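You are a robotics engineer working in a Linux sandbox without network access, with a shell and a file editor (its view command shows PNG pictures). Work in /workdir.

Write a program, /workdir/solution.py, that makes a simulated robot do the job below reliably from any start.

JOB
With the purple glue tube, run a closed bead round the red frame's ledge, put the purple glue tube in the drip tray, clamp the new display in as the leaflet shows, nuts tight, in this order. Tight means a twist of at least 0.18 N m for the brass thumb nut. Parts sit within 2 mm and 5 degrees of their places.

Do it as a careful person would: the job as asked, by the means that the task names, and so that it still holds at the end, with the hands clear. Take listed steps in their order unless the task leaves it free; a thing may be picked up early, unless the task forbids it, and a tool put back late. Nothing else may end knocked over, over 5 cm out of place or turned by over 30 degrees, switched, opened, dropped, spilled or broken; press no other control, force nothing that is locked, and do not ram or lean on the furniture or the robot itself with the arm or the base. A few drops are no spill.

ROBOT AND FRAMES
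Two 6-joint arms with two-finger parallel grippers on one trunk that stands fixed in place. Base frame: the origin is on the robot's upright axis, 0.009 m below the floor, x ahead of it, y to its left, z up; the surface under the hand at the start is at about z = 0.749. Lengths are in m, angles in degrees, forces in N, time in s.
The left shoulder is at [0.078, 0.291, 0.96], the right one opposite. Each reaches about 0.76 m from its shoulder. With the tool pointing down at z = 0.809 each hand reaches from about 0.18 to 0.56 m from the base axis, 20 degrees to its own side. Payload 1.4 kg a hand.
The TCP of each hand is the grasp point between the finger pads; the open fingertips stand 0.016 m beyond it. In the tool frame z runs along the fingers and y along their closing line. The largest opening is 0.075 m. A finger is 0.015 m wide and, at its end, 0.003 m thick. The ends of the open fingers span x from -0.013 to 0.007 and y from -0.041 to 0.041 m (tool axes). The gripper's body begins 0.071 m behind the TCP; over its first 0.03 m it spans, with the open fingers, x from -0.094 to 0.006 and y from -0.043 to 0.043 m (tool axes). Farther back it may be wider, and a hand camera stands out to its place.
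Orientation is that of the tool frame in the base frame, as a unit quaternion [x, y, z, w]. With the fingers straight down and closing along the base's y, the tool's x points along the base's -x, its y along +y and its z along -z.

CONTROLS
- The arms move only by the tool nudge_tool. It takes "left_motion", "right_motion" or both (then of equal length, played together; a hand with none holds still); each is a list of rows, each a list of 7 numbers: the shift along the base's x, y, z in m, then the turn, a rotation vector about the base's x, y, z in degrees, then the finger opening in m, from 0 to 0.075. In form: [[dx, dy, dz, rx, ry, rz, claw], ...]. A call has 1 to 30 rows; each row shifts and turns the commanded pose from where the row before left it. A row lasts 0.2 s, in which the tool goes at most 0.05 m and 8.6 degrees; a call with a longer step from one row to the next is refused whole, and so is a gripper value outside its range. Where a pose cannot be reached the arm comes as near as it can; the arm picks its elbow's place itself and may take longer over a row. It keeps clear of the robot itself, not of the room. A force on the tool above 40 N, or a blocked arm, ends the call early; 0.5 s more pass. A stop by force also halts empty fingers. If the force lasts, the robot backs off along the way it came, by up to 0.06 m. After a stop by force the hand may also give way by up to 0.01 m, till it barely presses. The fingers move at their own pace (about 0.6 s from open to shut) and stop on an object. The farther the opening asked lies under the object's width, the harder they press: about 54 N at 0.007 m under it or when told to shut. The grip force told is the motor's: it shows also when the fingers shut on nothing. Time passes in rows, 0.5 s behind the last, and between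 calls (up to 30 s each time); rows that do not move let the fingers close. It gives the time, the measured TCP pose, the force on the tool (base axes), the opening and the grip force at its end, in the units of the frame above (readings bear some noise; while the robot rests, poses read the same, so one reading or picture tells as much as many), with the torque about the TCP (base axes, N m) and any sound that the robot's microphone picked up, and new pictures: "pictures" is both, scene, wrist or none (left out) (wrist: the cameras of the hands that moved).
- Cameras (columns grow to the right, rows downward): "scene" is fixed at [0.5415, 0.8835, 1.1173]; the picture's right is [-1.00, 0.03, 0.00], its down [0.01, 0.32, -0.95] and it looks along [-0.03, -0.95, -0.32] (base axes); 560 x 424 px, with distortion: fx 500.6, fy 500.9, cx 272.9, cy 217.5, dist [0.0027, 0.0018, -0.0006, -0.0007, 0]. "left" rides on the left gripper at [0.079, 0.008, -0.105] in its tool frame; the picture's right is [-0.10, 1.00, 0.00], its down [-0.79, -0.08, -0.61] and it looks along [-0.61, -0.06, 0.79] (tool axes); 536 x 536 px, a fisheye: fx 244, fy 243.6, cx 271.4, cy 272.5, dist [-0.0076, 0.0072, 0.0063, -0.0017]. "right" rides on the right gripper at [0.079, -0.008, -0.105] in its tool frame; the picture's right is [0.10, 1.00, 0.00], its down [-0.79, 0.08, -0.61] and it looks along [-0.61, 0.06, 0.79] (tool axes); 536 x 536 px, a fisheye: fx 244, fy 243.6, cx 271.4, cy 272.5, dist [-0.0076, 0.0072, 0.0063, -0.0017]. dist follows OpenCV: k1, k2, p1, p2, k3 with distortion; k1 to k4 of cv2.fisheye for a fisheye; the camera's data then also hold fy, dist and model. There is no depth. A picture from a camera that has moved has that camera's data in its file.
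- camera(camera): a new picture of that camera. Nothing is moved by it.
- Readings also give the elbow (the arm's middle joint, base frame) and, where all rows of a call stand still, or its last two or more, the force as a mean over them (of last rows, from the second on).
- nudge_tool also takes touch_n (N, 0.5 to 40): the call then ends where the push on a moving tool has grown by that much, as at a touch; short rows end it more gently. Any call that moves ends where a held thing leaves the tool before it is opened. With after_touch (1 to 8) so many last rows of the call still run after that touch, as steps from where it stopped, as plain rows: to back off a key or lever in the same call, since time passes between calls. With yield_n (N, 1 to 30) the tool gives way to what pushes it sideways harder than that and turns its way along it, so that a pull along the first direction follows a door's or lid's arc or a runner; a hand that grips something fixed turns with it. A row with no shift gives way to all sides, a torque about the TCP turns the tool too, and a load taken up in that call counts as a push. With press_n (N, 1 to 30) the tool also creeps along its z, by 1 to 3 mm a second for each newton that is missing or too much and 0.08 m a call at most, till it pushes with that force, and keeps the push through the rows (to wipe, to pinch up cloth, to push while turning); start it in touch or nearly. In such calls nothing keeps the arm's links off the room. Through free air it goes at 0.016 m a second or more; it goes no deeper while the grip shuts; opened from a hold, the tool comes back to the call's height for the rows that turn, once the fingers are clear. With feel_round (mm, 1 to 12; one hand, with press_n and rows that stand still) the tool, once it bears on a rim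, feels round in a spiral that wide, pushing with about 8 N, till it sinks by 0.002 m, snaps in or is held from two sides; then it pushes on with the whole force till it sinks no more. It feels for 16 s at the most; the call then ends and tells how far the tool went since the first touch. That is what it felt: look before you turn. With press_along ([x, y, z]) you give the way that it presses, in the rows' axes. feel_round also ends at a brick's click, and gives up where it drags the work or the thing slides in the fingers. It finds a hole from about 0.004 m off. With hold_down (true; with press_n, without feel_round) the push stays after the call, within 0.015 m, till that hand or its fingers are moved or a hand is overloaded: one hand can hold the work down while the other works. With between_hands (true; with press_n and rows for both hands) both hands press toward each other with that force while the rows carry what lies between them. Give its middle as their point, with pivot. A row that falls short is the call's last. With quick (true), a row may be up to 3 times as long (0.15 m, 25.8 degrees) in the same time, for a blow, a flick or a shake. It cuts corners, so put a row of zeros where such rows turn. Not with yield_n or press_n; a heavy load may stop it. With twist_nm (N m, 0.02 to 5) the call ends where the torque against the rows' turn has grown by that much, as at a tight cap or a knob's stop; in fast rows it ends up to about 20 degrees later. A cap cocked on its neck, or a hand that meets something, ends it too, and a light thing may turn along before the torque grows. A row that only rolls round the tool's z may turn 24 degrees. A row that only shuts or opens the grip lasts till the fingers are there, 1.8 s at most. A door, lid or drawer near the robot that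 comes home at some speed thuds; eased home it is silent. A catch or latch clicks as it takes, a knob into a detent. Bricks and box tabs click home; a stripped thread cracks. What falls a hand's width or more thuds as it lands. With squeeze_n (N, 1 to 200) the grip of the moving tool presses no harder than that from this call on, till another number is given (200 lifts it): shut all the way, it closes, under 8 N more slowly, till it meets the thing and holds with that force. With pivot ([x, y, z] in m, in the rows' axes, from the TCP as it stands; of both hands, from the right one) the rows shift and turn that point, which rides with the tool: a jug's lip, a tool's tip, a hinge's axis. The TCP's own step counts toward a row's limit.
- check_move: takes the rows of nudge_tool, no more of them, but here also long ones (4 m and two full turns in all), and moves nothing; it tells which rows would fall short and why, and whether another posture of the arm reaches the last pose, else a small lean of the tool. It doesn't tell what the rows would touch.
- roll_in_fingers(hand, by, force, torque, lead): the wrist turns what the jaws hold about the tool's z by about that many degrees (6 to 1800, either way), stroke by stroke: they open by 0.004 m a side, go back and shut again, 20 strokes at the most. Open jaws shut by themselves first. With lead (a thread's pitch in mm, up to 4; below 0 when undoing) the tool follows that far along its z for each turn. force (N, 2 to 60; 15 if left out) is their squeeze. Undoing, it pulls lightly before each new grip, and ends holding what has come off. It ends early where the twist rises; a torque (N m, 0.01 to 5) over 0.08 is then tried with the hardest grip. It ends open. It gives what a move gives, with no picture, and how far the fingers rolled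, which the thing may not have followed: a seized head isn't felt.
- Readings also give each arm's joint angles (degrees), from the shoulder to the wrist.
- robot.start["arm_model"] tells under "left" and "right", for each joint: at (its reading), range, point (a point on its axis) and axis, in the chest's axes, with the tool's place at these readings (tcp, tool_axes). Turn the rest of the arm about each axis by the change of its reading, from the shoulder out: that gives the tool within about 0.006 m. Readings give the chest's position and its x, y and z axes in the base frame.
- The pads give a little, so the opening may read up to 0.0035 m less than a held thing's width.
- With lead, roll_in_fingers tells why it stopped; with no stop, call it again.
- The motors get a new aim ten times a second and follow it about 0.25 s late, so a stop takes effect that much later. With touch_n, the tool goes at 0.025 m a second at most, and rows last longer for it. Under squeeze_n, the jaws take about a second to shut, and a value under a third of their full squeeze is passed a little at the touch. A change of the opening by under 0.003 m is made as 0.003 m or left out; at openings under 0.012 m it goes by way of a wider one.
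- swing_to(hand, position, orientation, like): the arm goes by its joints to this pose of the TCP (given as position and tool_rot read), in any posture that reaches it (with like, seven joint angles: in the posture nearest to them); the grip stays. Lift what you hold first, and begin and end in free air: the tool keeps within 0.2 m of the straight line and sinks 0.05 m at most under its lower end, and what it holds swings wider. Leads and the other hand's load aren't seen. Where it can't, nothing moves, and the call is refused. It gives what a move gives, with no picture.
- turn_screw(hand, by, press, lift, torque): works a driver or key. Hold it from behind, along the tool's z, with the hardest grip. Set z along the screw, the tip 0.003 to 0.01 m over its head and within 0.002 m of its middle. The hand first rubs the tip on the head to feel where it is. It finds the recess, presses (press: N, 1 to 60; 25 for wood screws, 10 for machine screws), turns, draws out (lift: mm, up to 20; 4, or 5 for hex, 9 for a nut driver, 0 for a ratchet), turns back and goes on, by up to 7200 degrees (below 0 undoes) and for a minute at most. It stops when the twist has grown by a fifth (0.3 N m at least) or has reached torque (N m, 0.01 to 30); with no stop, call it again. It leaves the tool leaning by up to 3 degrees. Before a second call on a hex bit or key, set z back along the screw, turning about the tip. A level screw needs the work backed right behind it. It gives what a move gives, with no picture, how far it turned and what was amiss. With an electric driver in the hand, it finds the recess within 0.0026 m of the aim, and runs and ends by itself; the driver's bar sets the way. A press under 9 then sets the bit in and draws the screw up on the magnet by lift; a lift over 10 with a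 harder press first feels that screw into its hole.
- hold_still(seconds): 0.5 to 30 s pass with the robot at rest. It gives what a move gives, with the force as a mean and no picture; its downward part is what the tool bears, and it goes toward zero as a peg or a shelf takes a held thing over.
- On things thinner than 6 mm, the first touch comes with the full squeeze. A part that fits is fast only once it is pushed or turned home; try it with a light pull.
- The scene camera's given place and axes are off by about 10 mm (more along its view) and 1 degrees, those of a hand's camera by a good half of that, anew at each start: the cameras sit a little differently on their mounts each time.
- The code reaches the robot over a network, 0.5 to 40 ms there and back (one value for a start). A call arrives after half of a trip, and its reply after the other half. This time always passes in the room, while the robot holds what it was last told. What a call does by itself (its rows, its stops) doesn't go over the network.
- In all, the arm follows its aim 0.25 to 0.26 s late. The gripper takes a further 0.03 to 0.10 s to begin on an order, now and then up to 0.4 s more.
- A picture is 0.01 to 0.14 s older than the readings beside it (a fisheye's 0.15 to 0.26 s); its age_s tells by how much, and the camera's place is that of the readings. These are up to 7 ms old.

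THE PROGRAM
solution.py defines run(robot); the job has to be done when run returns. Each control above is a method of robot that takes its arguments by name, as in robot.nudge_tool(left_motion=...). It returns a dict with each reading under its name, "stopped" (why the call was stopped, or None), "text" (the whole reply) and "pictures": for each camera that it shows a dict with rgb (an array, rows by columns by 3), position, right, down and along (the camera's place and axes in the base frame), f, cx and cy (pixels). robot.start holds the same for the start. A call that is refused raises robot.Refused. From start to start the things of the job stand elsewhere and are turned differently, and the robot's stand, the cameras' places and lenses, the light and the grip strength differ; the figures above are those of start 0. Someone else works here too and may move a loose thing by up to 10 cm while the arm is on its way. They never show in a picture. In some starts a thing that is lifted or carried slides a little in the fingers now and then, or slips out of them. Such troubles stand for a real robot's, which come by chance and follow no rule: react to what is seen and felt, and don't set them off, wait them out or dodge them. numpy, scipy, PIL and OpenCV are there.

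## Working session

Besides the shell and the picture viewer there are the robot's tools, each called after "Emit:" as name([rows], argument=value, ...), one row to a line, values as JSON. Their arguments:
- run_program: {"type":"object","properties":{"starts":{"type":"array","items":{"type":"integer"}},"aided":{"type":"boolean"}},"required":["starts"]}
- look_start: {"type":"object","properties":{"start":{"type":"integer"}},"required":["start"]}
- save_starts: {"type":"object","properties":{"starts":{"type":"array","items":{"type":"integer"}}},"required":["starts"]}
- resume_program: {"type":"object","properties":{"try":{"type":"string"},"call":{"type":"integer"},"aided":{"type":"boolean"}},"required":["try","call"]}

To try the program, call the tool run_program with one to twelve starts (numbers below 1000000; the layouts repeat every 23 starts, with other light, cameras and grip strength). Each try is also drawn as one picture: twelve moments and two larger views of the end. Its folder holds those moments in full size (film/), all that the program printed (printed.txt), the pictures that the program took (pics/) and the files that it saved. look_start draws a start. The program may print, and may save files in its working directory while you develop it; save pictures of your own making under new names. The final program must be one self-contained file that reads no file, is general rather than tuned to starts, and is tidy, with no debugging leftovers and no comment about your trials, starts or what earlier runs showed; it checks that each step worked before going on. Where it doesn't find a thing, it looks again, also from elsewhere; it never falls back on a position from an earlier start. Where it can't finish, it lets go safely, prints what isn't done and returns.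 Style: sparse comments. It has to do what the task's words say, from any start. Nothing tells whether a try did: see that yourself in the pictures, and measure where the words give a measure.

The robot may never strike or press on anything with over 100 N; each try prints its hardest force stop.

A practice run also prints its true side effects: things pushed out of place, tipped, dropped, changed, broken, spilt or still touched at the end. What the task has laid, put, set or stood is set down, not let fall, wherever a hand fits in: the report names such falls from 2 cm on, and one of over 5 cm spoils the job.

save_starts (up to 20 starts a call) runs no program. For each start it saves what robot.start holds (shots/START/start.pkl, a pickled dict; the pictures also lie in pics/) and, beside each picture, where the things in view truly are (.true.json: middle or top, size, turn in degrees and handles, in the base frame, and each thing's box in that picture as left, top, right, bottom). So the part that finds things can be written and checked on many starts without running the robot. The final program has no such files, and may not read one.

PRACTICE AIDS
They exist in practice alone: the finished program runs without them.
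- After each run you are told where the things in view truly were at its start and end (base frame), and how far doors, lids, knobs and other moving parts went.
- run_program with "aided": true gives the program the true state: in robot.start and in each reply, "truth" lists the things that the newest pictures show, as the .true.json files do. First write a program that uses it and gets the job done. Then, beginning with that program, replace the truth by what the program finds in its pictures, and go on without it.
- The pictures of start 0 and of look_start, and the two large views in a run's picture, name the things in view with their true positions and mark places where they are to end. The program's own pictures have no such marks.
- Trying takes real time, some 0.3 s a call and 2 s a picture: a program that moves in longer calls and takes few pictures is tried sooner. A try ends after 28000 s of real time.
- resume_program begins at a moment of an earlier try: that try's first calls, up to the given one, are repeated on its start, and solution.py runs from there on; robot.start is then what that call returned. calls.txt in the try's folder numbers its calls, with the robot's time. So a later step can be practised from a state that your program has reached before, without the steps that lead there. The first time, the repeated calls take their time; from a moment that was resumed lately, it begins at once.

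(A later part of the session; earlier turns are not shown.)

```bash
cd /workdir && cat src/job.py
```

```text
# ------------------------------------------------------------------ the job

BEAD, LEDGE = (loop(rounded(0.03205, 0.0744, LEDGE_Z, 0.0055), LIGHT, spacing=spacing) for spacing in (0.0049, 0.001))


class Job(Handler):
    TRIES = 12
    NOZZLE_GAP = 0.0019
    STRIDE = 7.5
    PITCH = 0.001
    # The twist beyond the wrist's own drag, for a weak and for a strong grip.
    TIGHT = 0.24, 0.28

    def __init__(self, robot):
        super().__init__(robot)
        self.pressure, self.laps = 25, 0
        self.dry = list(range(len(BEAD)))

    def clear_press(self):
        """Move away the nuts that will be hard to get at once the plate is on."""
        for nut in (nut for nut in self.nuts if nut.pose is not None):
            def use(_, grasp):
                return self.brushing(nut, grasp)

            if nut.lost:
                self.search(nut)
            _, arm, grasp = self.choose(self.holds(nut), use)
            if nut.in_hand or arm and use(arm, grasp) > 7:
                self.shunt(nut, use, np.inf)

    def over_ledge(self, station, yaw, height):
        """The tube's pose at a station of the bead, leaning away from the studs."""
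        at = BEAD["at"][station]
        return self.press.pose @ self.frame @ pose(at + Z * height, rot(-Y * at[0] * 3.2) @ rot(Z * yaw))

    def gluing_yaw(self, arm, grasp):
        return min(((max(self.cost(arm, self.over_ledge(k, yaw, 0) @ grasp, 0.02, self.tube) for k in range(0, len(BEAD), 11)), yaw)
                    for yaw in rad(np.arange(0, 360, 20))), key=first)

    def take_tube(self):
        arm = self.pick(self.tube, lambda arm, grasp: self.gluing_yaw(arm, grasp)[0] + 40 * norm(self.tray.centre - arm.chain.foot))
        if Tube.standing(self.tube.home):
            self.stand.pose, self.stand.lost = pose([*apply(self.tube.home, Z * 0.04)[:2], self.table]), False
        return arm

    def run_bead(self):
        arm = self.take_tube()
        if self.dry:
            self.glue(arm)
        self.stand_aside(arm)
        self.dry = self.gaps(self.overview(self.other(arm)), min(0.58 + 0.08 * self.laps, 0.85))
        if len(self.dry) > len(BEAD) / 3:
            self.pressure = min(self.pressure + 4, 33)
        if self.dry:
            raise Setback("the bead of glue is not closed")

    def glue(self, arm):
        tube = self.tube
        yaw = self.gluing_yaw(arm, inv(tube.hold))[1]

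        def tool(station, height=0.0):
            return self.over_ledge(station, yaw, height) @ inv(tube.hold)

        self.travel(arm, tool(self.dry[0], 0.055))
        descent = [0.04, 0.008]
        while self.dry:
            stretch = [station for station in self.dry if station < self.dry[0] + 15]
            self.watch(arm, apply(self.in_frame(0.014), BEAD["at"][stretch].mean(0)), 0.2, 35, [arm.reach(tool(k)) for k in stretch])
            self.measure(arm)
            while descent:
                arm.glide(tool(self.dry[0], descent.pop(0)))
            for station in stretch:
                self.dose(arm, station, yaw)
                self.dry.pop(0)
            if self.dry and self.dry[0] > stretch[-1] + 3:
                self.rise(arm, 0.04)
                return self.glue(arm)
        self.laps += 1
        self.rise(arm, 0.05)

    def stand_aside(self, arm):
        """Swing the tube away from the press, so that the other hand can look at the bead."""
        foot, above = arm.chain.foot, apply(self.press.pose, Z * 0.13)
        start = moved(arm.tool, Z * (above[2] - 0.05 - self.tube.pose[2, 3]))
        inward = arm.inward(start)

        def dislike(T):
            cost = self.cost(arm, T, 0.02, self.tube)
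            return cost if cost == np.inf else cost + 200 * abs(norm(balls(arm, arm.solve(T))[4:, :3] - above, axis=1).min() - 0.19)

        self.travel(arm, min((pose(foot, rot(Z * rad(swing) * np.sign(foot[1]))) @ pose(-foot) @ moved(start, pull * inward)
                              for swing in range(0, 41, 8) for pull in (0, 0.05, 0.1, 0.15)), key=dislike))

    def skim(self, arm, station, yaw):
        """Carry the nozzle along above the ledge."""
        here = norm(apply(self.press.pose @ self.frame, BEAD["at"]) - self.tube.pose[:3, 3], axis=1).argmin()
        self.close_in(arm, self.over_ledge(here, yaw, 0), 0.014)
        way = np.linspace(here, here + wrap(station - here, len(BEAD)), 12).round().astype(int) % len(BEAD)
        for stations in (way[:1], dict.fromkeys(way)):
            arm.trace([arm.reach(self.over_ledge(k, yaw, 0.01) @ inv(self.tube.hold)) for k in stations], speed=0.3)

    def dose(self, arm, station, yaw):
        goal = functools.partial(self.over_ledge, station, yaw, self.NOZZLE_GAP)
        if norm(gap(self.tube.pose, goal())[:3] * [1, 1, 3]) > 0.009:
            self.skim(arm, station, yaw)
            self.measure(arm)
        self.align(arm, goal, (*(1.8 - 0.9 * abs(self.press.pose[:2, :3] @ BEAD["out"][station])), 0.8, 2, 2, 4))
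        arm.grip(0, 2, squeeze_n=self.pressure)
        DEV.say("dose", station, arm.reply[arm.side + "_finger_force"], arm.opening)  #DEV
        arm.grip(0, 1, squeeze_n=self.tube.squeeze)

    def overview(self, arm):
        """Two close pictures of the whole frame, from either side."""
        views, shown = [], apply(self.press.pose, rounded(0.045, 0.09, 0.007))
        for side in unit(np.array([[0.42, 0.15, 1], [-0.48, 0.05, 1]])) @ self.press.pose[:3, :3].T:
            self.vantage(arm, apply(self.press.pose, Z * 0.013), shown, 0.14, lambda back: 20 * norm(back - side) ** 2)
            views.append(self.unloaded(self.anchor(arm)).without(self.press.pose, STUDS[:, None] + PIN))
        if not all(view.anchored for view in views):
            raise Setback("the press cannot be made out")
        self.follow_frame(views)
        return views

    def gaps(self, views, palest):
        """The stations near which the pale ledge still shows instead of black glue."""
        nearness, paleness = np.zeros(len(LEDGE)), np.ones(len(LEDGE))
        inward = LEDGE["at"] - np.multiply.outer([-0.1, 0.3, 0.7, 2.5, 3.1, 3.7], LEDGE["out"]) * MM
        for view in views:
            view = view.within(self.in_frame(0))
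            uv, sight = view.pixel(inward), view.pose[:3, 3] - LEDGE["at"]
            light = ndimage.uniform_filter1d(view.sample(view.rgb, uv) @ LIGHT, 3, mode="wrap")
            floor = ndimage.median_filter(light[3:].max(0), 31, mode="wrap")
            near = ndimage.minimum_filter(view.sees(uv).all(0), 7, mode="wrap") * sharpness(view, inward[0])
            near[(sight * LEDGE["out"]).sum(1) > 0.7 * sight[:, 2]] /= 4
            paleness = np.where(near > nearness, light[:3].min(0) / (floor + 1), paleness)
            nearness = np.maximum(near, nearness)
        print("paleness", np.percentile(paleness, [10, 50, 90, 99, 100]) * 100, paleness.argmax(), "near", np.percentile(nearness, [0, 10, 50])); np.save("pale", [paleness, nearness])  #DEV
        return np.flatnonzero((cdist(BEAD["at"], LEDGE["at"][paleness > palest]) < 0.003).any(1)).tolist()

    def lying_in_tray(self, arm):
        tube, options = self.tube, []
        body = np.concatenate(TUBE_SOLIDS)
        for heading, pitch, roll in itertools.product((-98, -90, -82, 82, 90, 98), (6, 14, 22), range(0, 360, 15)):
            axes = rot(Z * rad(heading)) @ rot(X * rad(90 - pitch)) @ rot(Z * rad(roll))
            points = body @ axes.T
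            lying = pose(-(points.min(0) + points.max(0)) / 2 * [1, 1, 0] + Z * (0.006 - points[:, 2].min()), axes)
            fall = apply(lying, Z * 0.076)[2] - 0.015
            edgewise = math.asin(axes[2, 0])
            for x in (-0.012, 0, 0.012):
                T = moved(lying, (x, -0.011 * edgewise * np.sign(axes[1, 0]), 0))
                tool = self.tray.pose @ T @ inv(tube.hold)
                if tool[2, 2] < 0 and arm.solve(moved(tool, Z * 0.04)) is not None:
                    cost = self.cost(arm, tool, 0.035, tube) + (fall / 0.012) ** 4 + 60 * abs(x) + (edgewise / 1.1) ** 6 + abs(abs(heading) - 90) / 10
                    options.append((cost, T))
        cost, T = min(options, key=first, default=(np.inf, None))
        if cost == np.inf:
            raise Setback("the drip tray is out of reach")
        print(f"tray cost {cost:.1f}", T[:3, 3] / MM, deg(arm.solve(self.tray.pose @ T @ inv(tube.hold))).round())  #DEV
        return T

    def tube_in_tray(self):
        tube, tray = self.tube, self.tray
        views = self.glances(tube.hand, tray.centre, 0.08, 2)
        for some in (views, views[:1], views[1:]):
            for T in purple_patches(some, around(tray.centre, 0.13) + Z * (tray.pose[2, 3] + 0.027)):
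                DEV.say("patch", (inv(tray.pose) @ T)[[0, 1, 1], [3, 3, 1]] * [1000, 1000, 57])  #DEV
                if (abs((inv(tray.pose) @ T)[[0, 1, 1], [3, 3, 1]]) < [0.045, 0.028, 0.52]).all():
                    tube.pose = T @ pose((0, 0.076, -0.012), rot(X * np.pi / 2))
                    return True
        tube.lost = True
        return False

    def lay_tube(self):
        tube, tray = self.tube, self.tray
        if tray.lost:
            self.search(tray)
        if not tube.in_hand and self.tube_in_tray():
            return
        arm = self.pick(tube, lambda arm, grasp: 40 * norm(tray.centre - arm.chain.foot))
        self.park(self.other(arm))
        lying = self.lying_in_tray(arm)
        self.travel(arm, moved(tray.pose @ lying, Z * 0.04) @ inv(tube.hold))
        self.refit(tray, [self.unloaded(self.look(arm))], (5, 5, 1.5, 0.3, 0.3, 3))
        arm.glide(moved(tray.pose @ lying, Z * 0.005) @ inv(tube.hold), 0.03)
        arm.settle(tray.pose @ lying @ inv(tube.hold), within=(3, 3, 1.5, 2, 2, 2), tries=5)
        self.release(arm, 0.04, 0.045)
        if not self.tube_in_tray():
            raise Setback("the glue tube is not lying in the drip tray")

    def in_frame(self, height):
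        return self.press.pose @ self.frame @ pose(Z * height)

    def seat_display(self):
        display = self.display
        if display.lost:
            self.search(display)
        if any(arm.load for arm in self.arms) or not display.near(self.in_frame(0.005), (5, 5, 4, 4, 6, 3)):
            self.fitted = []
            arm, _ = self.bring(display, self.in_frame(0.01))
            tips = apply(inv(display.hold), hand_points(0.07))[:, 2].min()
            self.align(arm, lambda: self.in_frame(0.009 - min(tips, 0)), (0.45, 0.5, 0.8, 0.6, 1, 0.3))
            self.release(arm)
        self.fitted, arm = [display], display.hand
        self.park(self.other(arm))
        for stroke in (0.009, 0.014, 0.02, 0.02):
            hidden = self.hidden_rim(arm)
            if not len(hidden):
                return
            self.rub(arm, -stroke * self.press.pose[:3, :3] @ unit(hidden["out"].mean(0)))
        raise Setback("the display does not lie flush in the frame")

    def hidden_rim(self, arm):
        """Where the display rides up on the frame, it hides a stretch of the red rim from a camera across from it."""
        views, amounts, across = self.overview(arm), [], []
        self.display.pose = self.in_frame(0.005)
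        self.refit(self.display, views, (4, 4, 1, 0.3, 0.3, 2))
        points = apply(self.in_frame(0), RIM["at"] + np.multiply.outer(np.arange(-3.5, 3.6, 0.25), RIM["out"]) * MM)
        grey = apply(self.in_frame(0), RIM["at"] + 0.012 * RIM["out"])
        for view in views:
            colour = view.sample(view.rgb, view.pixel(points))
            colour /= np.median(view.sample(view.rgb, view.pixel(grey)), 0) + 1
            amounts.append(np.maximum(colour[..., 0] - 1.15 * colour[..., 1:].mean(2), 0).sum(0))
            sight = RIM["at"] - apply(inv(self.press.pose), view.pose[:3, 3])
            slope = (sight * RIM["out"]).sum(1) / -sight[:, 2]
            across.append(view.sees(view.pixel(points)).all(0) & (slope > 0.2) & (slope < 0.9))
        amounts, across = np.array(amounts), np.array(across)
        if not across.any():
            raise Setback("the frame's rim cannot be made out")
        hidden = (across & (amounts < 0.16 * np.percentile(amounts[across], 80))).any(0)
        print("rim", across.any(0).sum(), np.percentile(amounts[across], [0, 3, 10, 50, 80]), np.flatnonzero(hidden), apply(inv(self.press.pose), [v.pose[:3, 3] for v in views]).ravel() / MM)  #DEV
        return RIM[ndimage.uniform_filter(hidden * 1.0, 21, mode="wrap") > 0.6]

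    def rub(self, arm, stroke):
        """Slide the display a little with the fingertips."""
        touch = self.in_frame(0.01) @ inv(self.display.hold)
        arm.claw = 0
        self.travel(arm, moved(touch, Z * 0.012))
        self.anchor(arm)
        arm.glide(moved(touch, -Z * 0.006), 0.02, free=False)
        arm.trace([arm.reach(moved(touch, stroke - Z * 0.006))], free=False, rest=3)
        self.rise(arm, 0.03)
        arm.claw = OPEN

    def lay_pad(self):
        place = between(self.press.pose, self.press.pose @ self.frame, 0.5)
        arm, goal = self.bring(self.pad, moved(place, Z * 0.0095))
        self.align(arm, lambda: goal, (0.5, 0.5, 0.8, 0.8, 1.2, 0.7))
        self.release(arm)
        self.check(self.pad, moved(goal, -Z * 0.002), (1.1, 1.1, 2, 3, 4, 2))
        self.fitted.append(self.pad)

    def thread(self, arm, over, stride, within):
        """Lower a held thing past where it can catch on the studs, trying a little aside where it does."""
        thing = arm.load
        near = unit((apply(arm.tool, arm.mount[:3, 3]) - over[:3, 3]) * [1, 1, 0])
        side = np.cross(Z, near)
        for offset in (0, near, 0, side, -side, 1.6 * near, -near):
            goal = moved(over, stride * offset)
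            self.align(arm, lambda: goal, within)
            arm.ease(moved(goal, -Z * 0.0075) @ inv(thing.hold), thing.hold[:3, 3], within, 0.0026, False)
            self.measure(arm)
            print("thread", gap(over, thing.pose)[:3] / MM)  #DEV
            if apply(inv(over) @ thing.pose, thing.holes)[:, 2].max() < -0.0045 and norm(gap(over, thing.pose)[:2]) < 0.005:
                return
            arm.settle(moved(arm.tool, Z * gap(thing.pose, over)[2]), tries=3, free=False)
        raise Setback(f"the {thing.name} catches on a stud")

    def lower_plate(self):
        arm, over = self.bring(self.plate, moved(self.press.pose, Z * 0.038))
        self.thread(arm, over, 0.0008, (0.45, 0.45, 1, 0.7, 0.7, 0.3))
        # The studs widen lower down, and an arm that bears on something creeps outward.
        self.thread(arm, moved(over, 0.0007 * arm.inward(over) - Z * 0.016), 0.0011, (0.7, 0.7, 1, 0.7, 0.7, 0.3))
        self.release(arm)
        self.check(self.plate, moved(over, Z * (Plate.SEAT - 0.038)), (2.2, 2.2, 1.6, 1.2, 1.5, 2))
        self.fitted.append(self.plate)

    def uncover_pad(self):
        plate = self.plate
        if plate.lost:
            self.search(plate)
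        if plate.in_hand or plate.distance([self.press.centre]) < 0.04:
            self.put_back(self.pick(plate, lambda arm, grasp: self.cost(arm, plate.home @ grasp, plate.gape, plate)))

    def centred(self):
        """Whether pad and plate both lie in the middle of the press."""
        middle = self.press.centre
        views = self.overview(min(self.arms, key=lambda arm: norm(arm.chain.foot - middle)))
        for kind, thing in ((CoveredPad, self.pad), (Plate, self.plate)):
            ideal = kind(moved(level(thing.pose), (middle - thing.centre) * [1, 1, 0]))
            fit = ideal.refound(views, (3, 3, 0.3, 0.1, 0.1, 3))
            DEV.tell(self, "centred", ideal, fit)  #DEV
            if not fit.good or not ideal.near(fit.pose, (2, 2, 2, 3, 3, 3)):
                return False
        return True

    def fit_plate(self):
        if self.pad not in self.fitted:
            self.uncover_pad()
            self.lay_pad()
        if self.plate not in self.fitted:
            self.lower_plate()
        if not self.centred():
            self.fitted = [self.display]
            raise Setback("the rubber pad has shifted under the plate")

    def next_nut(self, tops):
        """The nut for the first of the bare studs, when all are shared out as handily as can be."""
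        def effort(nut, holds, turn):
            distance = norm(nut.centre - tops[turn][:3, 3])
            if turn == 0 and (nut.in_hand or distance < 0.04):
                return -100 * (1 + nut.in_hand)
            cost = self.choose(holds, self.fitting(nut, tops[turn]))[0]
            beside_plate = self.plate.distance([nut.centre]) < 0.02
            return (cost if cost < self.AWKWARD else 7) + 5 * distance - 2 * turn * beside_plate

        loose = [nut for nut in self.nuts if nut.stud is None]
        for nut in loose:
            if nut.lost:
                self.search(nut)
        efforts = [[effort(nut, holds, turn) for turn in range(len(tops))] for nut, holds in zip(loose, map(self.holds, loose))]
        return loose[linear_sum_assignment(efforts)[1].argmin()]

    def start_nut(self, k):
        tops = [self.press.pose @ pose(stud + Z * 0.0025) for stud in STUDS[k:]]
        nut = self.next_nut(tops)
        arm, over = self.bring(nut, tops[0])
        self.thread(arm, over, 0.0013, (0.5, 0.5, 0.8, 1.5, 1.5, 5))
        self.release(arm, 0.025)
        self.check(nut, moved(over, -Z * 0.0085), (3, 3, 4, 15, 15, 360))
        nut.stud = k

    def stroke_poses(self, nut):
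        """The arm and the longest clockwise sweep of tool poses round a nut."""
        options = []
        for arm, tilt in itertools.product(self.arms, (0, 10, 20, 30, 40)):
            sweep = [pinch(arm.bearing(nut.centre) + turn, rad(tilt), 0.005) for turn in rad(np.arange(112, -113, -self.STRIDE))]
            costs = np.array([self.cost(arm, moved(T, nut.pose[:3, 3]), nut.gape, nut) for T in sweep])
            costs[[arm.solve(moved(T, nut.pose[:3, 3] + Z * 0.02)) is None for T in sweep]] = np.inf
            options += [(run.start - run.stop + tilt / 5 + 5 * costs[run].max(), arm, sweep[run]) for limit in (1.2, 4)
                        for run, in ndimage.find_objects(ndimage.label(costs < limit)[0]) if run.stop - run.start > 6]
        if not options:
            raise Setback("no hand can turn the thumb nut")
        _, arm, sweep = min(options, key=first)
        hasattr(nut, "said") or print("strokes", arm.side, len(sweep), deg(math.acos(-sweep[0][2, 2])).round()); nut.said = 1  #DEV
        return arm, sweep

    def gauge(self, arm, nut):
        """How far a nut has gone down its stud."""
        view, stud = self.anchor(arm), apply(self.press.pose, STUDS[nut.stud])
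        fit = max((nut.match([view], pose(stud - Z * depth), (0.4, 0.4, 3, 0.1, 0.1, 0.01)) for depth in (0.006, 0.009, 0.012)),
                  key=counted)
        DEV.tell(self, "gauge", nut, fit)  #DEV
        if not fit.good:
            raise Setback("the thumb nut does not show on its stud")
        nut.pose = pose([*stud[:2], fit.pose[2, 3]])
        return stud[2] - nut.pose[2, 3]

    def straddle(self, nut):
        arm, sweep = self.stroke_poses(nut)
        self.park(self.other(arm))
        arm.claw = nut.gape
        self.travel(arm, moved(sweep[0], nut.pose[:3, 3] + Z * 0.02))
        self.gauge(arm, nut)
        arm.glide(moved(sweep[0], nut.pose[:3, 3]), 0.03)
        return arm, sweep

    def seize(self, arm, nut, sweep, squeeze):
        """Grip a nut at the start of a sweep; gives the postures that turn it."""
        path = [arm.reach(moved(T, nut.pose[:3, 3])) for T in sweep]
        arm.settle(arm.place(path[0]), within=(2, 2, 1.5, 3, 3, 5), tries=4)
        arm.clasp(0, squeeze, nut.width + 0.001)
        if not nut.fills(arm.opening):
            raise Setback("the fingers missed the thumb nut")
        return path[1:]

    def run_down(self, k):
        """Turn a nut down till it is just clear of the plate, which one nut alone would lever up."""
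        nut = next(nut for nut in self.nuts if nut.stud == k)
        arm, sweep = self.straddle(nut)
        lead = (len(sweep) - 1) * self.STRIDE / 360 * self.PITCH
        least = min(self.gauge(arm, nut) + nut.thread / 2, 0.008)
        while nut.thread > lead / 2:
            path = self.seize(arm, nut, sweep, 15)
            arm.trace(path[:3], free=False, rest=2)
            nut.drags += (arm.twist(nut.centre),)
            arm.trace(path[3:], free=False, rest=2)
            print(f"  stroke {nut.stud} {nut.drags[-1] * 100:.0f} {arm.twist(nut.centre) * 100:.0f}")  #DEV
            arm.grip(nut.gape, 2)
            nut.pose, nut.thread = moved(nut.pose, -Z * lead), nut.thread - lead
            arch = np.interp(range(len(sweep)), [0, 1, len(sweep) - 3, len(sweep) - 1], [0.006, 0.012, 0.012, 0.002])
            arm.trace([arm.reach(moved(T, nut.pose[:3, 3] + Z * lift)) for T, lift in zip(sweep[::-1], arch)], rest=1)
        if self.gauge(arm, nut) < least:
            nut.thread = 2 * self.PITCH
            raise Setback("the thumb nut does not run down its stud")
        self.rise(arm, 0.03)
        self.fitted.append(nut)

    def wrench(self, nut):
        """Turn a nut till it is tight, for one sweep at most; tells whether it hardly gave."""
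        arm, sweep = self.straddle(nut)
        twists = [0]
        for q in self.seize(arm, nut, sweep, 50):
            arm.trace([q], free=False, rest=2)
            twists.append(arm.twist(nut.centre) - np.clip(np.median(nut.drags), 0.04, 0.15))
            if twists[-1] > np.clip(0.006 * arm.reply[arm.side + "_finger_force"], *self.TIGHT):
                break
        print(f"  stroke {nut.stud}", " ".join(f"{t * 100:.0f}" for t in twists[1:]), "F%.0f" % arm.reply[arm.side + "_finger_force"])  #DEV
        arm.grip(nut.gape, 2)
        self.rise(arm, 0.03)
        return len(twists) <= min(5, len(sweep) - 1)

    def tighten(self):
        """Go round the nuts crosswise till none of them gives any more."""
        firm = 0
        for nut in sorted(self.nuts, key=lambda nut: nut.stud) * 12:
            try:
                firm = firm + 1 if self.wrench(nut) else 0
            except Setback as why:
                self.recover(why)
                firm = min(firm, 1)
            if firm > len(self.nuts):
                return
        raise Setback("the thumb nuts do not come tight")

    def inspect(self):
        if not self.centred():
            raise Setback("the pad or the plate has shifted while the nuts went on")

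    def steps(self):
        yield "finding the things", self.take_stock
        yield "room round the press", self.clear_press
        yield "the bead of glue", self.run_bead
        yield "the glue tube into the drip tray", self.lay_tube
        yield "the display into the frame", self.seat_display
        yield "the rubber pad onto the display", self.lay_pad
        yield "the press plate over the studs", self.fit_plate
        for k in range(len(STUDS)):
            yield f"thumb nut {k + 1} onto its stud", functools.partial(self.start_nut, k)
            yield f"thumb nut {k + 1} down to the plate", functools.partial(self.run_down, k)
        yield "the thumb nuts tight", self.tighten
        yield "pad and plate in their places at the end", self.inspect

    def recover(self, why):
        print(f"Setback: {why}.")
        for arm in self.arms:
            with contextlib.suppress(Setback):
                if not arm.load and (arm.claw == 0 or arm.tool[2, 3] < self.table + 0.12):
                    self.release(arm, 0.04)

    def attempt(self, step):
        for _ in range(self.TRIES):
            try:
                step()
                return True
            except (Setback, ValueError, TypeError, IndexError, cv2.error) as why:
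                isinstance(why, Setback) or DEV.say(__import__("traceback").format_exc())  #DEV
                self.recover(why)
        return False

    def put_back(self, arm):
        thing = arm.load
        if thing:
            self.set_down(arm, itertools.chain([] if thing is self.tube else [thing.home], self.resting_places(thing)))

    def withdraw(self):
        """Set down what a hand still holds and take both hands clear."""
        if self.tube.in_hand:
            self.attempt(self.lay_tube)
        for action in (self.put_back, self.park):
            for arm in self.arms:
                self.attempt(functools.partial(action, arm))


def run(robot):
    job = Job(robot)
    undone = [name for name, _ in itertools.dropwhile(lambda step: job.attempt(step[1]), job.steps())]
    job.withdraw()
    print("Not done: " + "; ".join(undone) + "." if undone else "The job is done.")
```

```bash
cd /workdir && cat src/plan.py && cat src/look.py
```

```text
# --------------------------------------------------------- keeping in the clear

def studded(solids, spacing):
    """Points about that far apart on the edges and across the faces of convex solids."""
    points = []
    for solid in solids:
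        a, b = solid[ConvexHull(solid).simplices[:, [[0, 1], [1, 2], [2, 0]]].reshape(-1, 2).T]
        points.append(np.linspace(a, b, 25).reshape(-1, 3))
    points = np.concatenate([*solids, *points])
    return points[np.unique(np.round(points / spacing), axis=0, return_index=True)[1]]


@functools.cache
def hand_points(opening):
    solids = gripper_solids(opening) + [np.r_[np.eye(3), -np.eye(3)] * 0.018 + [0.088, 0, -0.117]]
    fine = studded(solids, 0.005)
    return np.r_[studded(solids, 0.018), fine[fine[:, 2] > -0.036]]


def balls(arm, q):
    """The arm as spheres: rows of centre and radius."""
    (shoulder, elbow, crook, wrist, motor, knuckle), T = arm.chain.links(q)
    hand = apply(T, np.array([[-44, 0, -125], [-44, 0, -75], [-15, 0, -30], [0, 0, 0], [35, 0, -117], [88, 0, -117]]) * MM)
    centres = np.r_[np.linspace(shoulder, elbow, 4), np.linspace(crook, wrist, 4), [motor, knuckle], hand]
    return np.c_[centres, np.array([55, 50, 50, 55, 45, 45, 45, 50, 50, 50, 40, 62, 45, 30, 15, 22]) * MM]


def apart(a, b):
    return (cdist(a[:, :3], b[:, :3]) - a[:, 3:] - b[:, 3]).min()


class Trunk(Thing):
    blocks = blocks((0, 0, 167, 430, 0, 790, 860), (0, 0, 30, 30, 30, 0, 1600), *((62, y, 63, 63, 63, 800, 1000) for y in (300, -300)))

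    def clearance(self, arm, q):
        """How far a posture keeps from the trunk, and from postures that proved too near it."""
        hand = balls(arm, q)[7:]
        return min([self.distance(hand[:, :3], hand[:, 3]), *(0.1 * abs(q - barred).max() for barred in arm.barred)])


def strain(q):
    """Cost of a posture: a stretched elbow is hard to steer finely, and joints need room to their stops."""
    return (max(0, -deg(q[2]) - 25) / 20) ** 2 + 4 * np.exp(-deg(np.minimum(q - Chain.LOW, Chain.HIGH - q)) / 4).sum()


def afresh(target, eyes, steep):
    """Rates lines of sight: unlike those from the given eyes, and about so steep."""
    before = unit(np.reshape(eyes, (-1, 3)) - target)
    return lambda back: 3 * max((before @ back) ** 2, default=0) + ((deg(math.asin(back[2])) - steep) / 20) ** 2 + 20 * max(0, 0.42 - back[2])


class Bench:
    """The two arms, what is known of the things, and safe ways among them."""

    LEAST_SPARE = -0.012

    def __init__(self, robot):
        self.arms = [Arm(robot, side) for side in ("left", "right")]
        self.trunk = Trunk(np.eye(4))
        self.press, self.tray, self.stand = Press(), Tray(), Stand()
        self.tube, self.display, self.pad, self.plate = Tube(), Display(), Pad(), Plate()
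        self.nuts = [Nut() for _ in STUDS]
        self.things = [self.press, self.stand, self.tube, self.tray, self.display, self.pad, self.plate, *self.nuts]
        self.table = 0.74
        self.floor = self.table + 0.175
        self.ground, self.posts = None, np.zeros((0, 3))

    def other(self, arm):
        return self.arms[arm is self.arms[0]]

    def room(self, points, *ignored):
        """The least distance from the points to the things on the bench."""
        low, high = points.min(0) - 0.17, points.max(0) + 0.17
        near = [thing for thing in self.things if not thing.lost and thing not in ignored
                and ((low < thing.centre) & (thing.centre < high)).all()]
        return min([0.04, *(thing.distance(points) for thing in near)])

    def cost(self, arm, T, opening, *ignored):
        """How awkward a working pose is; infinite where the hand cannot be."""
        q = arm.solve(T)
        if q is None or (clearance := self.trunk.clearance(arm, q)) < 0.003:
            return np.inf
        points = apply(T, hand_points(opening))
        room = self.room(points, *ignored)
        tips = hand_points(opening)[:, 2] > 0
        if room < 0 or points[tips, 2].min() < self.table - 0.005:
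            return np.inf
        room = min(room, points[~tips, 2].min() - self.table)
        crowd = (cdist(self.posts[:, :2], points[points[:, 2] < self.table + 0.13, :2]) < 0.025).any(0).sum()
        cramp = (0.006 / (abs(room) + 0.002)) ** 2 + max(0, 2.5 - clearance / 0.015) ** 2 + min(3, crowd / 20)
        return strain(q) + cramp if room > 0 else np.inf

    def bulk(self, arm):
        load = [apply(arm.load.hold, studded(arm.load.solids, 0.012))] if arm.load else []
        return np.concatenate([hand_points(round(arm.opening, 2)), *load])

    def leeway(self, arm, q, bulk):
        """Room to spare in a posture: to the things, the table, whatever may stand at its ends, the trunk and the other arm."""
        points, other = apply(arm.place(q), bulk), self.other(arm)
        aside = 0 if self.press.lost else abs(apply(inv(self.press.pose), points)[:, 1])
        fringe = self.table + np.clip(1.8 * (aside - 0.37), 0, 0.12)
        return np.array([self.room(points, arm.load), points[:, 2].min() - self.floor, (points[:, 2] - fringe).min(),
                         self.trunk.clearance(arm, q), apart(balls(arm, q), balls(other, other.q)) - 0.02])

    def route(self, arm, goal):
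        """The lowest way to a posture that keeps clear: up, across and down, if need be farther out from the trunk."""
        bulk, ends = self.bulk(arm), [arm.tool, arm.place(goal)]
        wanted = np.array([self.leeway(arm, q, bulk) for q in (arm.q, goal)]) - 0.003
        best = -np.inf, None

        def raised(T, level, radius):
            rise, inward = max(0, level - T[2, 3]), (arm.chain.foot - T[:3, 3]) * [1, 1, 0]
            T = moved(T, -unit(inward) * max(0, radius - norm(inward)))
            options = (arm.solve(moved(T, rise * (Z + pull * unit(inward)))) for pull in (0, 0.3, 0.6, 1))
            return min((q for q in options if q is not None), default=None,
                       key=lambda q: max(strain(q), 2) + 500 * max(0, 0.02 - self.trunk.clearance(arm, q)))

        levels = min(T[2, 3] for T in ends) + np.array([0, 12, 25, 37, 50, 65, 80, 120, 170, 230]) * MM
        for radius, level in itertools.product((0, 0.3), levels):
            stops = [arm.q, *(raised(T, level, radius) for T in ends if radius or level > T[2, 3] + 0.005), goal]
            if any(q is None for q in stops):
                continue
            path = np.concatenate([np.linspace(a, b, 2 + int(abs(b - a).max() / rad(2.5))) for a, b in zip(stops, stops[1:])])
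            places = np.array([arm.place(q)[:3, 3] for q in path])
            needed = np.minimum(0.018, wanted + 0.3 * cdist(places, places[[0, -1]])[..., None]).min(1)
            spare = (([self.leeway(arm, q, bulk) for q in path] - needed) * [1, 1, 0.08, 1, 1]).min()
            self.why = getattr(self, "why", [])[-9:] + [([self.leeway(arm, q, bulk) for q in path] - needed).min(0) * 1000] if "WHY" in globals() else []  #DEV
            if spare > best[0] + 0.002 or spare >= 0:
                best = spare, stops[1:]
            if spare >= 0:
                break
        return best

    def travel(self, arm, T):
        goal, other = arm.reach(T), self.other(arm)
        spare, stops = self.route(arm, goal)
        if (spare < 0 or apart(balls(arm, goal), balls(other, other.q)) < 0.03) and not other.load and not self.parked(other):
            self.run(other, self.route(other, other.reach(self.berth(other))))
            spare, stops = self.route(arm, goal)
        self.run(arm, (spare, stops))

    def run(self, arm, route):
        spare, stops = route
        spare < 0 and print(f"   route {arm.side} spare {spare * 1000:.0f}", *np.round(self.why))  #DEV
        if spare < self.LEAST_SPARE:
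            raise Setback(f"no clear way for the {arm.side} arm")
        if arm.calls > 20:
            arm.rejoin()
        arm.local = arm.local * math.exp(-abs(stops[-1] - arm.q).max() / rad(30))
        for q in stops:
            arm.trace([q], speed=0.5 if arm.load else 0.9)
            if arm.tool[2, 3] < self.table + (0.3 if arm.load else 0.15):
                arm.catch_up(q)

    def berth(self, arm, azimuth=35, radius=0.25, tilt=10):
        azimuth = rad(azimuth) * np.sign(arm.chain.foot[1])
        return pose(arm.chain.foot + rot(Z * azimuth) @ [radius, 0, 0.04], facing(azimuth, rad(tilt)))

    def parked(self, arm):
        return norm(gap(arm.tool, self.berth(arm))[:3]) < 0.04

    def park(self, arm):
        if not self.parked(arm):
            self.travel(arm, self.berth(arm))

    def rise(self, arm, height, speed=0.04):
        """Go straight up, or as straight as the arm's reach allows."""
        goals = [moved(arm.tool, height * (Z + pull * arm.inward(arm.tool))) for pull in (0, 0.15, 0.4, 1)]
        path = next(([q for q in map(arm.solve, line(arm.tool, T, 0.2 * speed)) if q is not None]
                     for T in goals if arm.solve(T) is not None), None)
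        path = path or [arm.q - (JOINTS == 1) * height / 0.45]
        arm.trace(path, free=False)
        arm.catch_up(path[-1])

    def vantage(self, arm, target, shown, distance, dislike, coming=()):
        """Bring a hand's camera to where it has a clear view of the target, from the side least disliked."""
        other, bulk, options = self.other(arm), self.bulk(arm), []
        lens = arm.lens.without(np.eye(4), gripper_solids(arm.opening if arm.load else arm.claw))
        for turn, tilt in itertools.product(range(-100, 101, 20), range(-32, 81, 16)):
            axes = facing(arm.bearing(target) + rad(turn), rad(tilt))
            for low, aside in [*itertools.product((-2, 13), (0, 24, -24)), (26, 0), (38, 0)]:
                back = -axes @ rot(X * rad(aside)) @ rot(-Y * rad(low)) @ Z
                rating = dislike(back) + abs(aside) / 100
                for scale in (1, 1.2, 1.45, 1.8, 2.3):
                    T = pose(target + back * distance * scale - axes @ arm.mount[:3, 3], axes)
                    q = arm.solve(T)
                    if q is not None:
                        seen = lens.sees(lens.pixel(apply(inv(T), [target, *shown])))
                        effort = strain(q) / 3 + abs(q - arm.q).max() / 4
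                        options.append((rating + effort + 2 * scale - 8 * seen.mean() - 8 * seen[0], q, T))
        screen = apply(other.tool, hand_points(round(other.opening, 2)))
        busy = np.concatenate([balls(other, q) for q in (other.q, *coming)])
        for _, q, T in sorted(options, key=first):
            sight = np.linspace(apply(T, arm.mount[:3, 3]), target, 30)[:-4]
            if (apart(balls(arm, q), busy) > 0.05 and self.leeway(arm, q, bulk).min() > 0.025 and cdist(sight, screen).min() > 0.014
                    and apart(np.c_[sight, np.zeros(len(sight))], balls(other, other.q)[:11]) > 0.01
                    and self.room(sight, self.tube, other.load) > 0.002 and self.trunk.distance(sight) > 0.015):
                route = self.route(arm, q)
                if route[0] >= 0:
                    return self.run(arm, route)
        raise Setback(f"the {arm.side} camera finds no place to look from")


# ------------------------------------------------------------ finding things

class Lookout(Bench):
    """Finds the things and keeps both arms calibrated on the press."""

    SURVEY = [(20, 0.25, 10), (15, 0.47, 25), (-12, 0.5, 30), (-40, 0.48, 25), (-55, 0.3, 5), (-15, 0.25, 5)]

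    def __init__(self, robot):
        super().__init__(robot)
        self.frame = np.eye(4)
        self.fitted = []
        self.surveys, self.fruitless = 0, []

    def look(self, arm):
        other = self.other(arm)
        joints = balls(other, other.q)[[4, 7, 8, 10], :3]
        cube = box(*[(-0.035, 0.035)] * 3)
        view = arm.look()
        nearer = np.sign(view.within(other.tool).pose[1, 3])
        view = view.without(other.tool, gripper_solids(other.opening, [nearer] if other.load in self.nuts else (1, -1)))
        return view.without(np.eye(4), [np.r_[a + cube, b + cube] for a, b in zip(joints, joints[1:])])

    def unloaded(self, view):
        for thing in filter(None, (arm.load for arm in self.arms)):
            view = view.without(thing.pose, thing.solids)
        return view

    def survey(self, arm):
        """Pictures of the whole bench, from somewhat different places each time."""
        views, swerve = [], self.surveys // 2 % 3 * np.array([-8, 0.02, 4])
        self.surveys += 1
        for place in self.SURVEY + swerve:
            if arm.solve(self.berth(arm, *place)) is not None:
                self.travel(arm, self.berth(arm, *place))
                views.append(self.unloaded(self.look(arm)))
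        return views

    def glances(self, arm, target, radius, count, eyes=()):
        """Close pictures from several sides, and from other sides than those that lately showed nothing."""
        views, shown = [], target + circle(radius, count=8)
        for _ in range(count):
            used = [*eyes, *(view.pose[:3, 3] for view in self.fruitless + views)]
            self.vantage(arm, target, shown, 0.15 + radius, afresh(target, used, 50))
            views.append(self.unloaded(self.look(arm)))
        return views

    def watch(self, arm, target, distance, steep, coming=()):
        """Have the other hand's camera look on."""
        eye, shown = apply(arm.tool, arm.mount[:3, 3]), apply(self.press.pose, BASE_EDGES["at"][::15])
        fresh = afresh(target, eye, steep)

        def past_fingers(back):
            return 2 * fresh(back) + 8 * (unit(back * [1, 1, 0.2]) @ arm.tool[:3, 1]) ** 12

        self.vantage(self.other(arm), target, shown, distance, past_fingers if arm.load in self.nuts else fresh, coming)

    def take_stock(self):
        for arm in self.arms:
            self.park(arm)
        everything = []
        for arm in self.arms:
            views = self.survey(arm)
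            self.calibrate(arm, views)
            views += self.glances(arm, self.press.centre, 0.1, 3)
            self.calibrate(arm, views[-3:])
            self.park(arm)
            for view in views:
                view.pose = arm.place(view.q) @ arm.mount
            everything += views
        for thing in self.things[1:]:
            self.spot(thing, everything, BENCH, [thing.rest])
        self.ground = Ground(everything, self.table, self.press.centre)
        self.posts = self.ground.posts
        for thing in (self.display, self.pad, self.tray, self.stand):
            if not thing.lost:
                self.posts = self.posts[norm(self.posts - thing.centre, axis=1) > 0.15]
        for thing in (self.tube, self.tray):
            if thing.lost:
                self.search(thing)
        self.floor = self.table + 0.006

    def calibrate(self, arm, views):
        seen = [(view, fits[0]) for view in views if (fits := self.press.candidates([view], BENCH + Z * (self.table - TABLE_Z), 2))]
        seen = [(view, fit) for view, fit in seen if fit.count > 150]
        if self.press.lost and seen:
            T = max((fit for _, fit in seen), key=counted).pose
            self.press.pose, self.press.lost = level(T), False
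            self.table = T[2, 3] + TABLE_Z
        arm.sightings += [sighting(view, fit, 0.0005, rad(0.08)) for view, fit in seen]
        if not arm.sightings:
            raise Setback("the press with the red frame is not in sight")
        arm.calibrate(self.press.pose)

    def spot(self, thing, views, region, heights):
        rivals = [other for other in self.things if type(other) is type(thing) and other is not thing and not other.lost]
        fits = [fit for height in heights for fit in thing.candidates(views, region + Z * (self.table + height))
                if all(norm(gap(fit.pose, other.pose, Z * 0.007)[:3]) > 0.017 for other in rivals)
                and (thing.rigid or self.press.distance(apply(fit.pose, [Z * 0.03, Z * 0.08])) > 0.005)]
        if fits:
            thing.pose, thing.lost = thing.upright(max(fits, key=merit).pose), False
            DEV.tell(self, "spot", thing, max(fits, key=merit))  #DEV
        return bool(fits)

    def search(self, thing):
        """Look for a thing round its last place, then all over the bench; what shows from afar has to bear a closer look."""
        heights = (0, 0.012, 0.024, 0.036) if thing.hand else (0, 0.012)
        free, was = [arm for arm in self.arms if not arm.load], thing.pose

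        def close_by(radius, unseen):
            target = np.r_[thing.centre[:2], self.table + 0.03]
            arm = min(self.arms, key=lambda arm: norm(target - arm.chain.foot) + 0.2 * (arm not in free))
            try:
                if self.other(arm) in free:
                    self.park(self.other(arm))
                views = self.glances(arm, target, radius, 4)
            except Setback:
                return unseen
            found = self.spot(thing, views, around(target, 1.5 * radius), heights)
            self.fruitless = [] if found else views[::2]
            return found

        if was is not None and close_by(0.12, False):
            return
        if not self.spot(thing, [view for arm in free for view in self.survey(arm)], BENCH, heights) or (
                thing in self.nuts and not close_by(0.04, True)):
            thing.pose, thing.lost = was, True
            raise Setback(f"the {thing.name} is not in sight")

    def refit(self, thing, views, spread=None):
        fit = thing.refound(views, spread)
        DEV.tell(self, "refit", thing, fit)  #DEV
        self.fruitless = [] if fit.good else views
        if not fit.good:
            thing.lost = True
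            raise Setback(f"the {thing.name} is not where it was")
        thing.pose = thing.upright(fit.pose)

    def marks(self, eye):
        """The edges of the press as it now looks."""
        parts = [BASE_EDGES]
        if self.plate not in self.fitted:
            parts.append(shifted(RIM if self.fitted else FRAME_EDGES, self.frame))
        for thing in self.fitted[1:]:
            T = inv(self.press.pose) @ thing.pose
            parts.append(shifted(thing.edges(apply(inv(T), eye)), T))
        parts += [stud_edges(eye, stud) for k, stud in enumerate(STUDS) if all(nut.stud != k for nut in self.nuts)]
        return np.concatenate(parts)

    def find_marks(self, view):
        fits = []
        for thing in self.things:
            if thing.hand and not thing.lost and thing not in self.fitted:
                view = view.without(thing.pose, [KNOB, *SHEET_SIDES] if thing is self.plate else thing.solids)
        for shifts, spread, reaches, enough in (([0], 1, (6, 3, 2), 0.75), (NEARBY, 1, (10, 6, 3, 2), 0.5), (3 * NEARBY, 2.5, (16, 10, 6, 3, 2), 0)):
            fits += [Fit([view], self.marks, moved(self.press.pose, shift), np.repeat([5, 1], 3) * spread, reaches, self.press.pose)
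                     for shift in shifts]
            if max(fits, key=counted).support > enough:
                break
        return max(fits, key=counted)

    def anchor(self, arm):
        """A picture whose camera pose, and with it the hand's, is set right by the press."""
        view = self.look(arm)
        fit = self.find_marks(view)
        before = arm.tool  #DEV
        view.anchored = fit.count * fit.support > (28 if fit.support > 0.45 else 75)
        if view.anchored:
            if fit.support > 0.65 and fit.count > 150 and all(abs(q - arm.q).max() > rad(15) for q, _, _ in arm.sightings):
                arm.sightings.append(sighting(view, fit, 0.0005, rad(0.08)))
                arm.calibrate(self.press.pose)
            arm.pin(sighting(view, fit), self.press.pose)
            view.pose = arm.tool @ arm.mount
        DEV.say(f"{'anchor' if fit.support > 0.55 else 'WEAK'} {arm.side} {fit.count} {fit.support:.2f}", gap(before, arm.tool)[:3] / MM); arm.log[-1] += (view.pose,)  #DEV
        return view

    def follow_frame(self, views):
        """The frame lies loose between its guides."""
        views = [self.unloaded(view) for view in views]
        fit = Fit(views, RIM if self.fitted else FRAME_EDGES, self.press.pose @ self.frame, (0.7, 0.7, 0.01, 0.01, 0.01, 0.4), (4, 2))
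        if fit.support > 0.6 and fit.count > 30:
            self.frame = inv(self.press.pose) @ fit.pose
        DEV.say(f"frame {fit.count} {fit.support:.2f}", gap(np.eye(4), self.frame)[[0, 1, 5]] * [1000, 1000, 57.3])  #DEV

    def measure(self, arm):
        """See with both cameras how the held thing sits in the hand."""
        thing = arm.load
        views = [self.anchor(self.other(arm)), self.anchor(arm)]
        if not any(view.anchored for view in views):
            raise Setback("the press cannot be made out")
        fit = thing.track([view.within(arm.tool) for view in views])
        told = copy.copy(fit); told.pose = arm.tool @ fit.pose; DEV.tell(self, f"measure{len(thing.seen)}", thing, told, arm.tool @ thing.hold)  #DEV
        if fit.support < thing.sure * (0.65 if thing.rigid else 1) or fit.count < 15:
            raise Setback(f"the {thing.name} cannot be made out in the hand")
        thing.pose, thing.hold = arm.tool @ fit.pose, fit.pose
        if not self.fitted:
            self.follow_frame(views)
        return views
```

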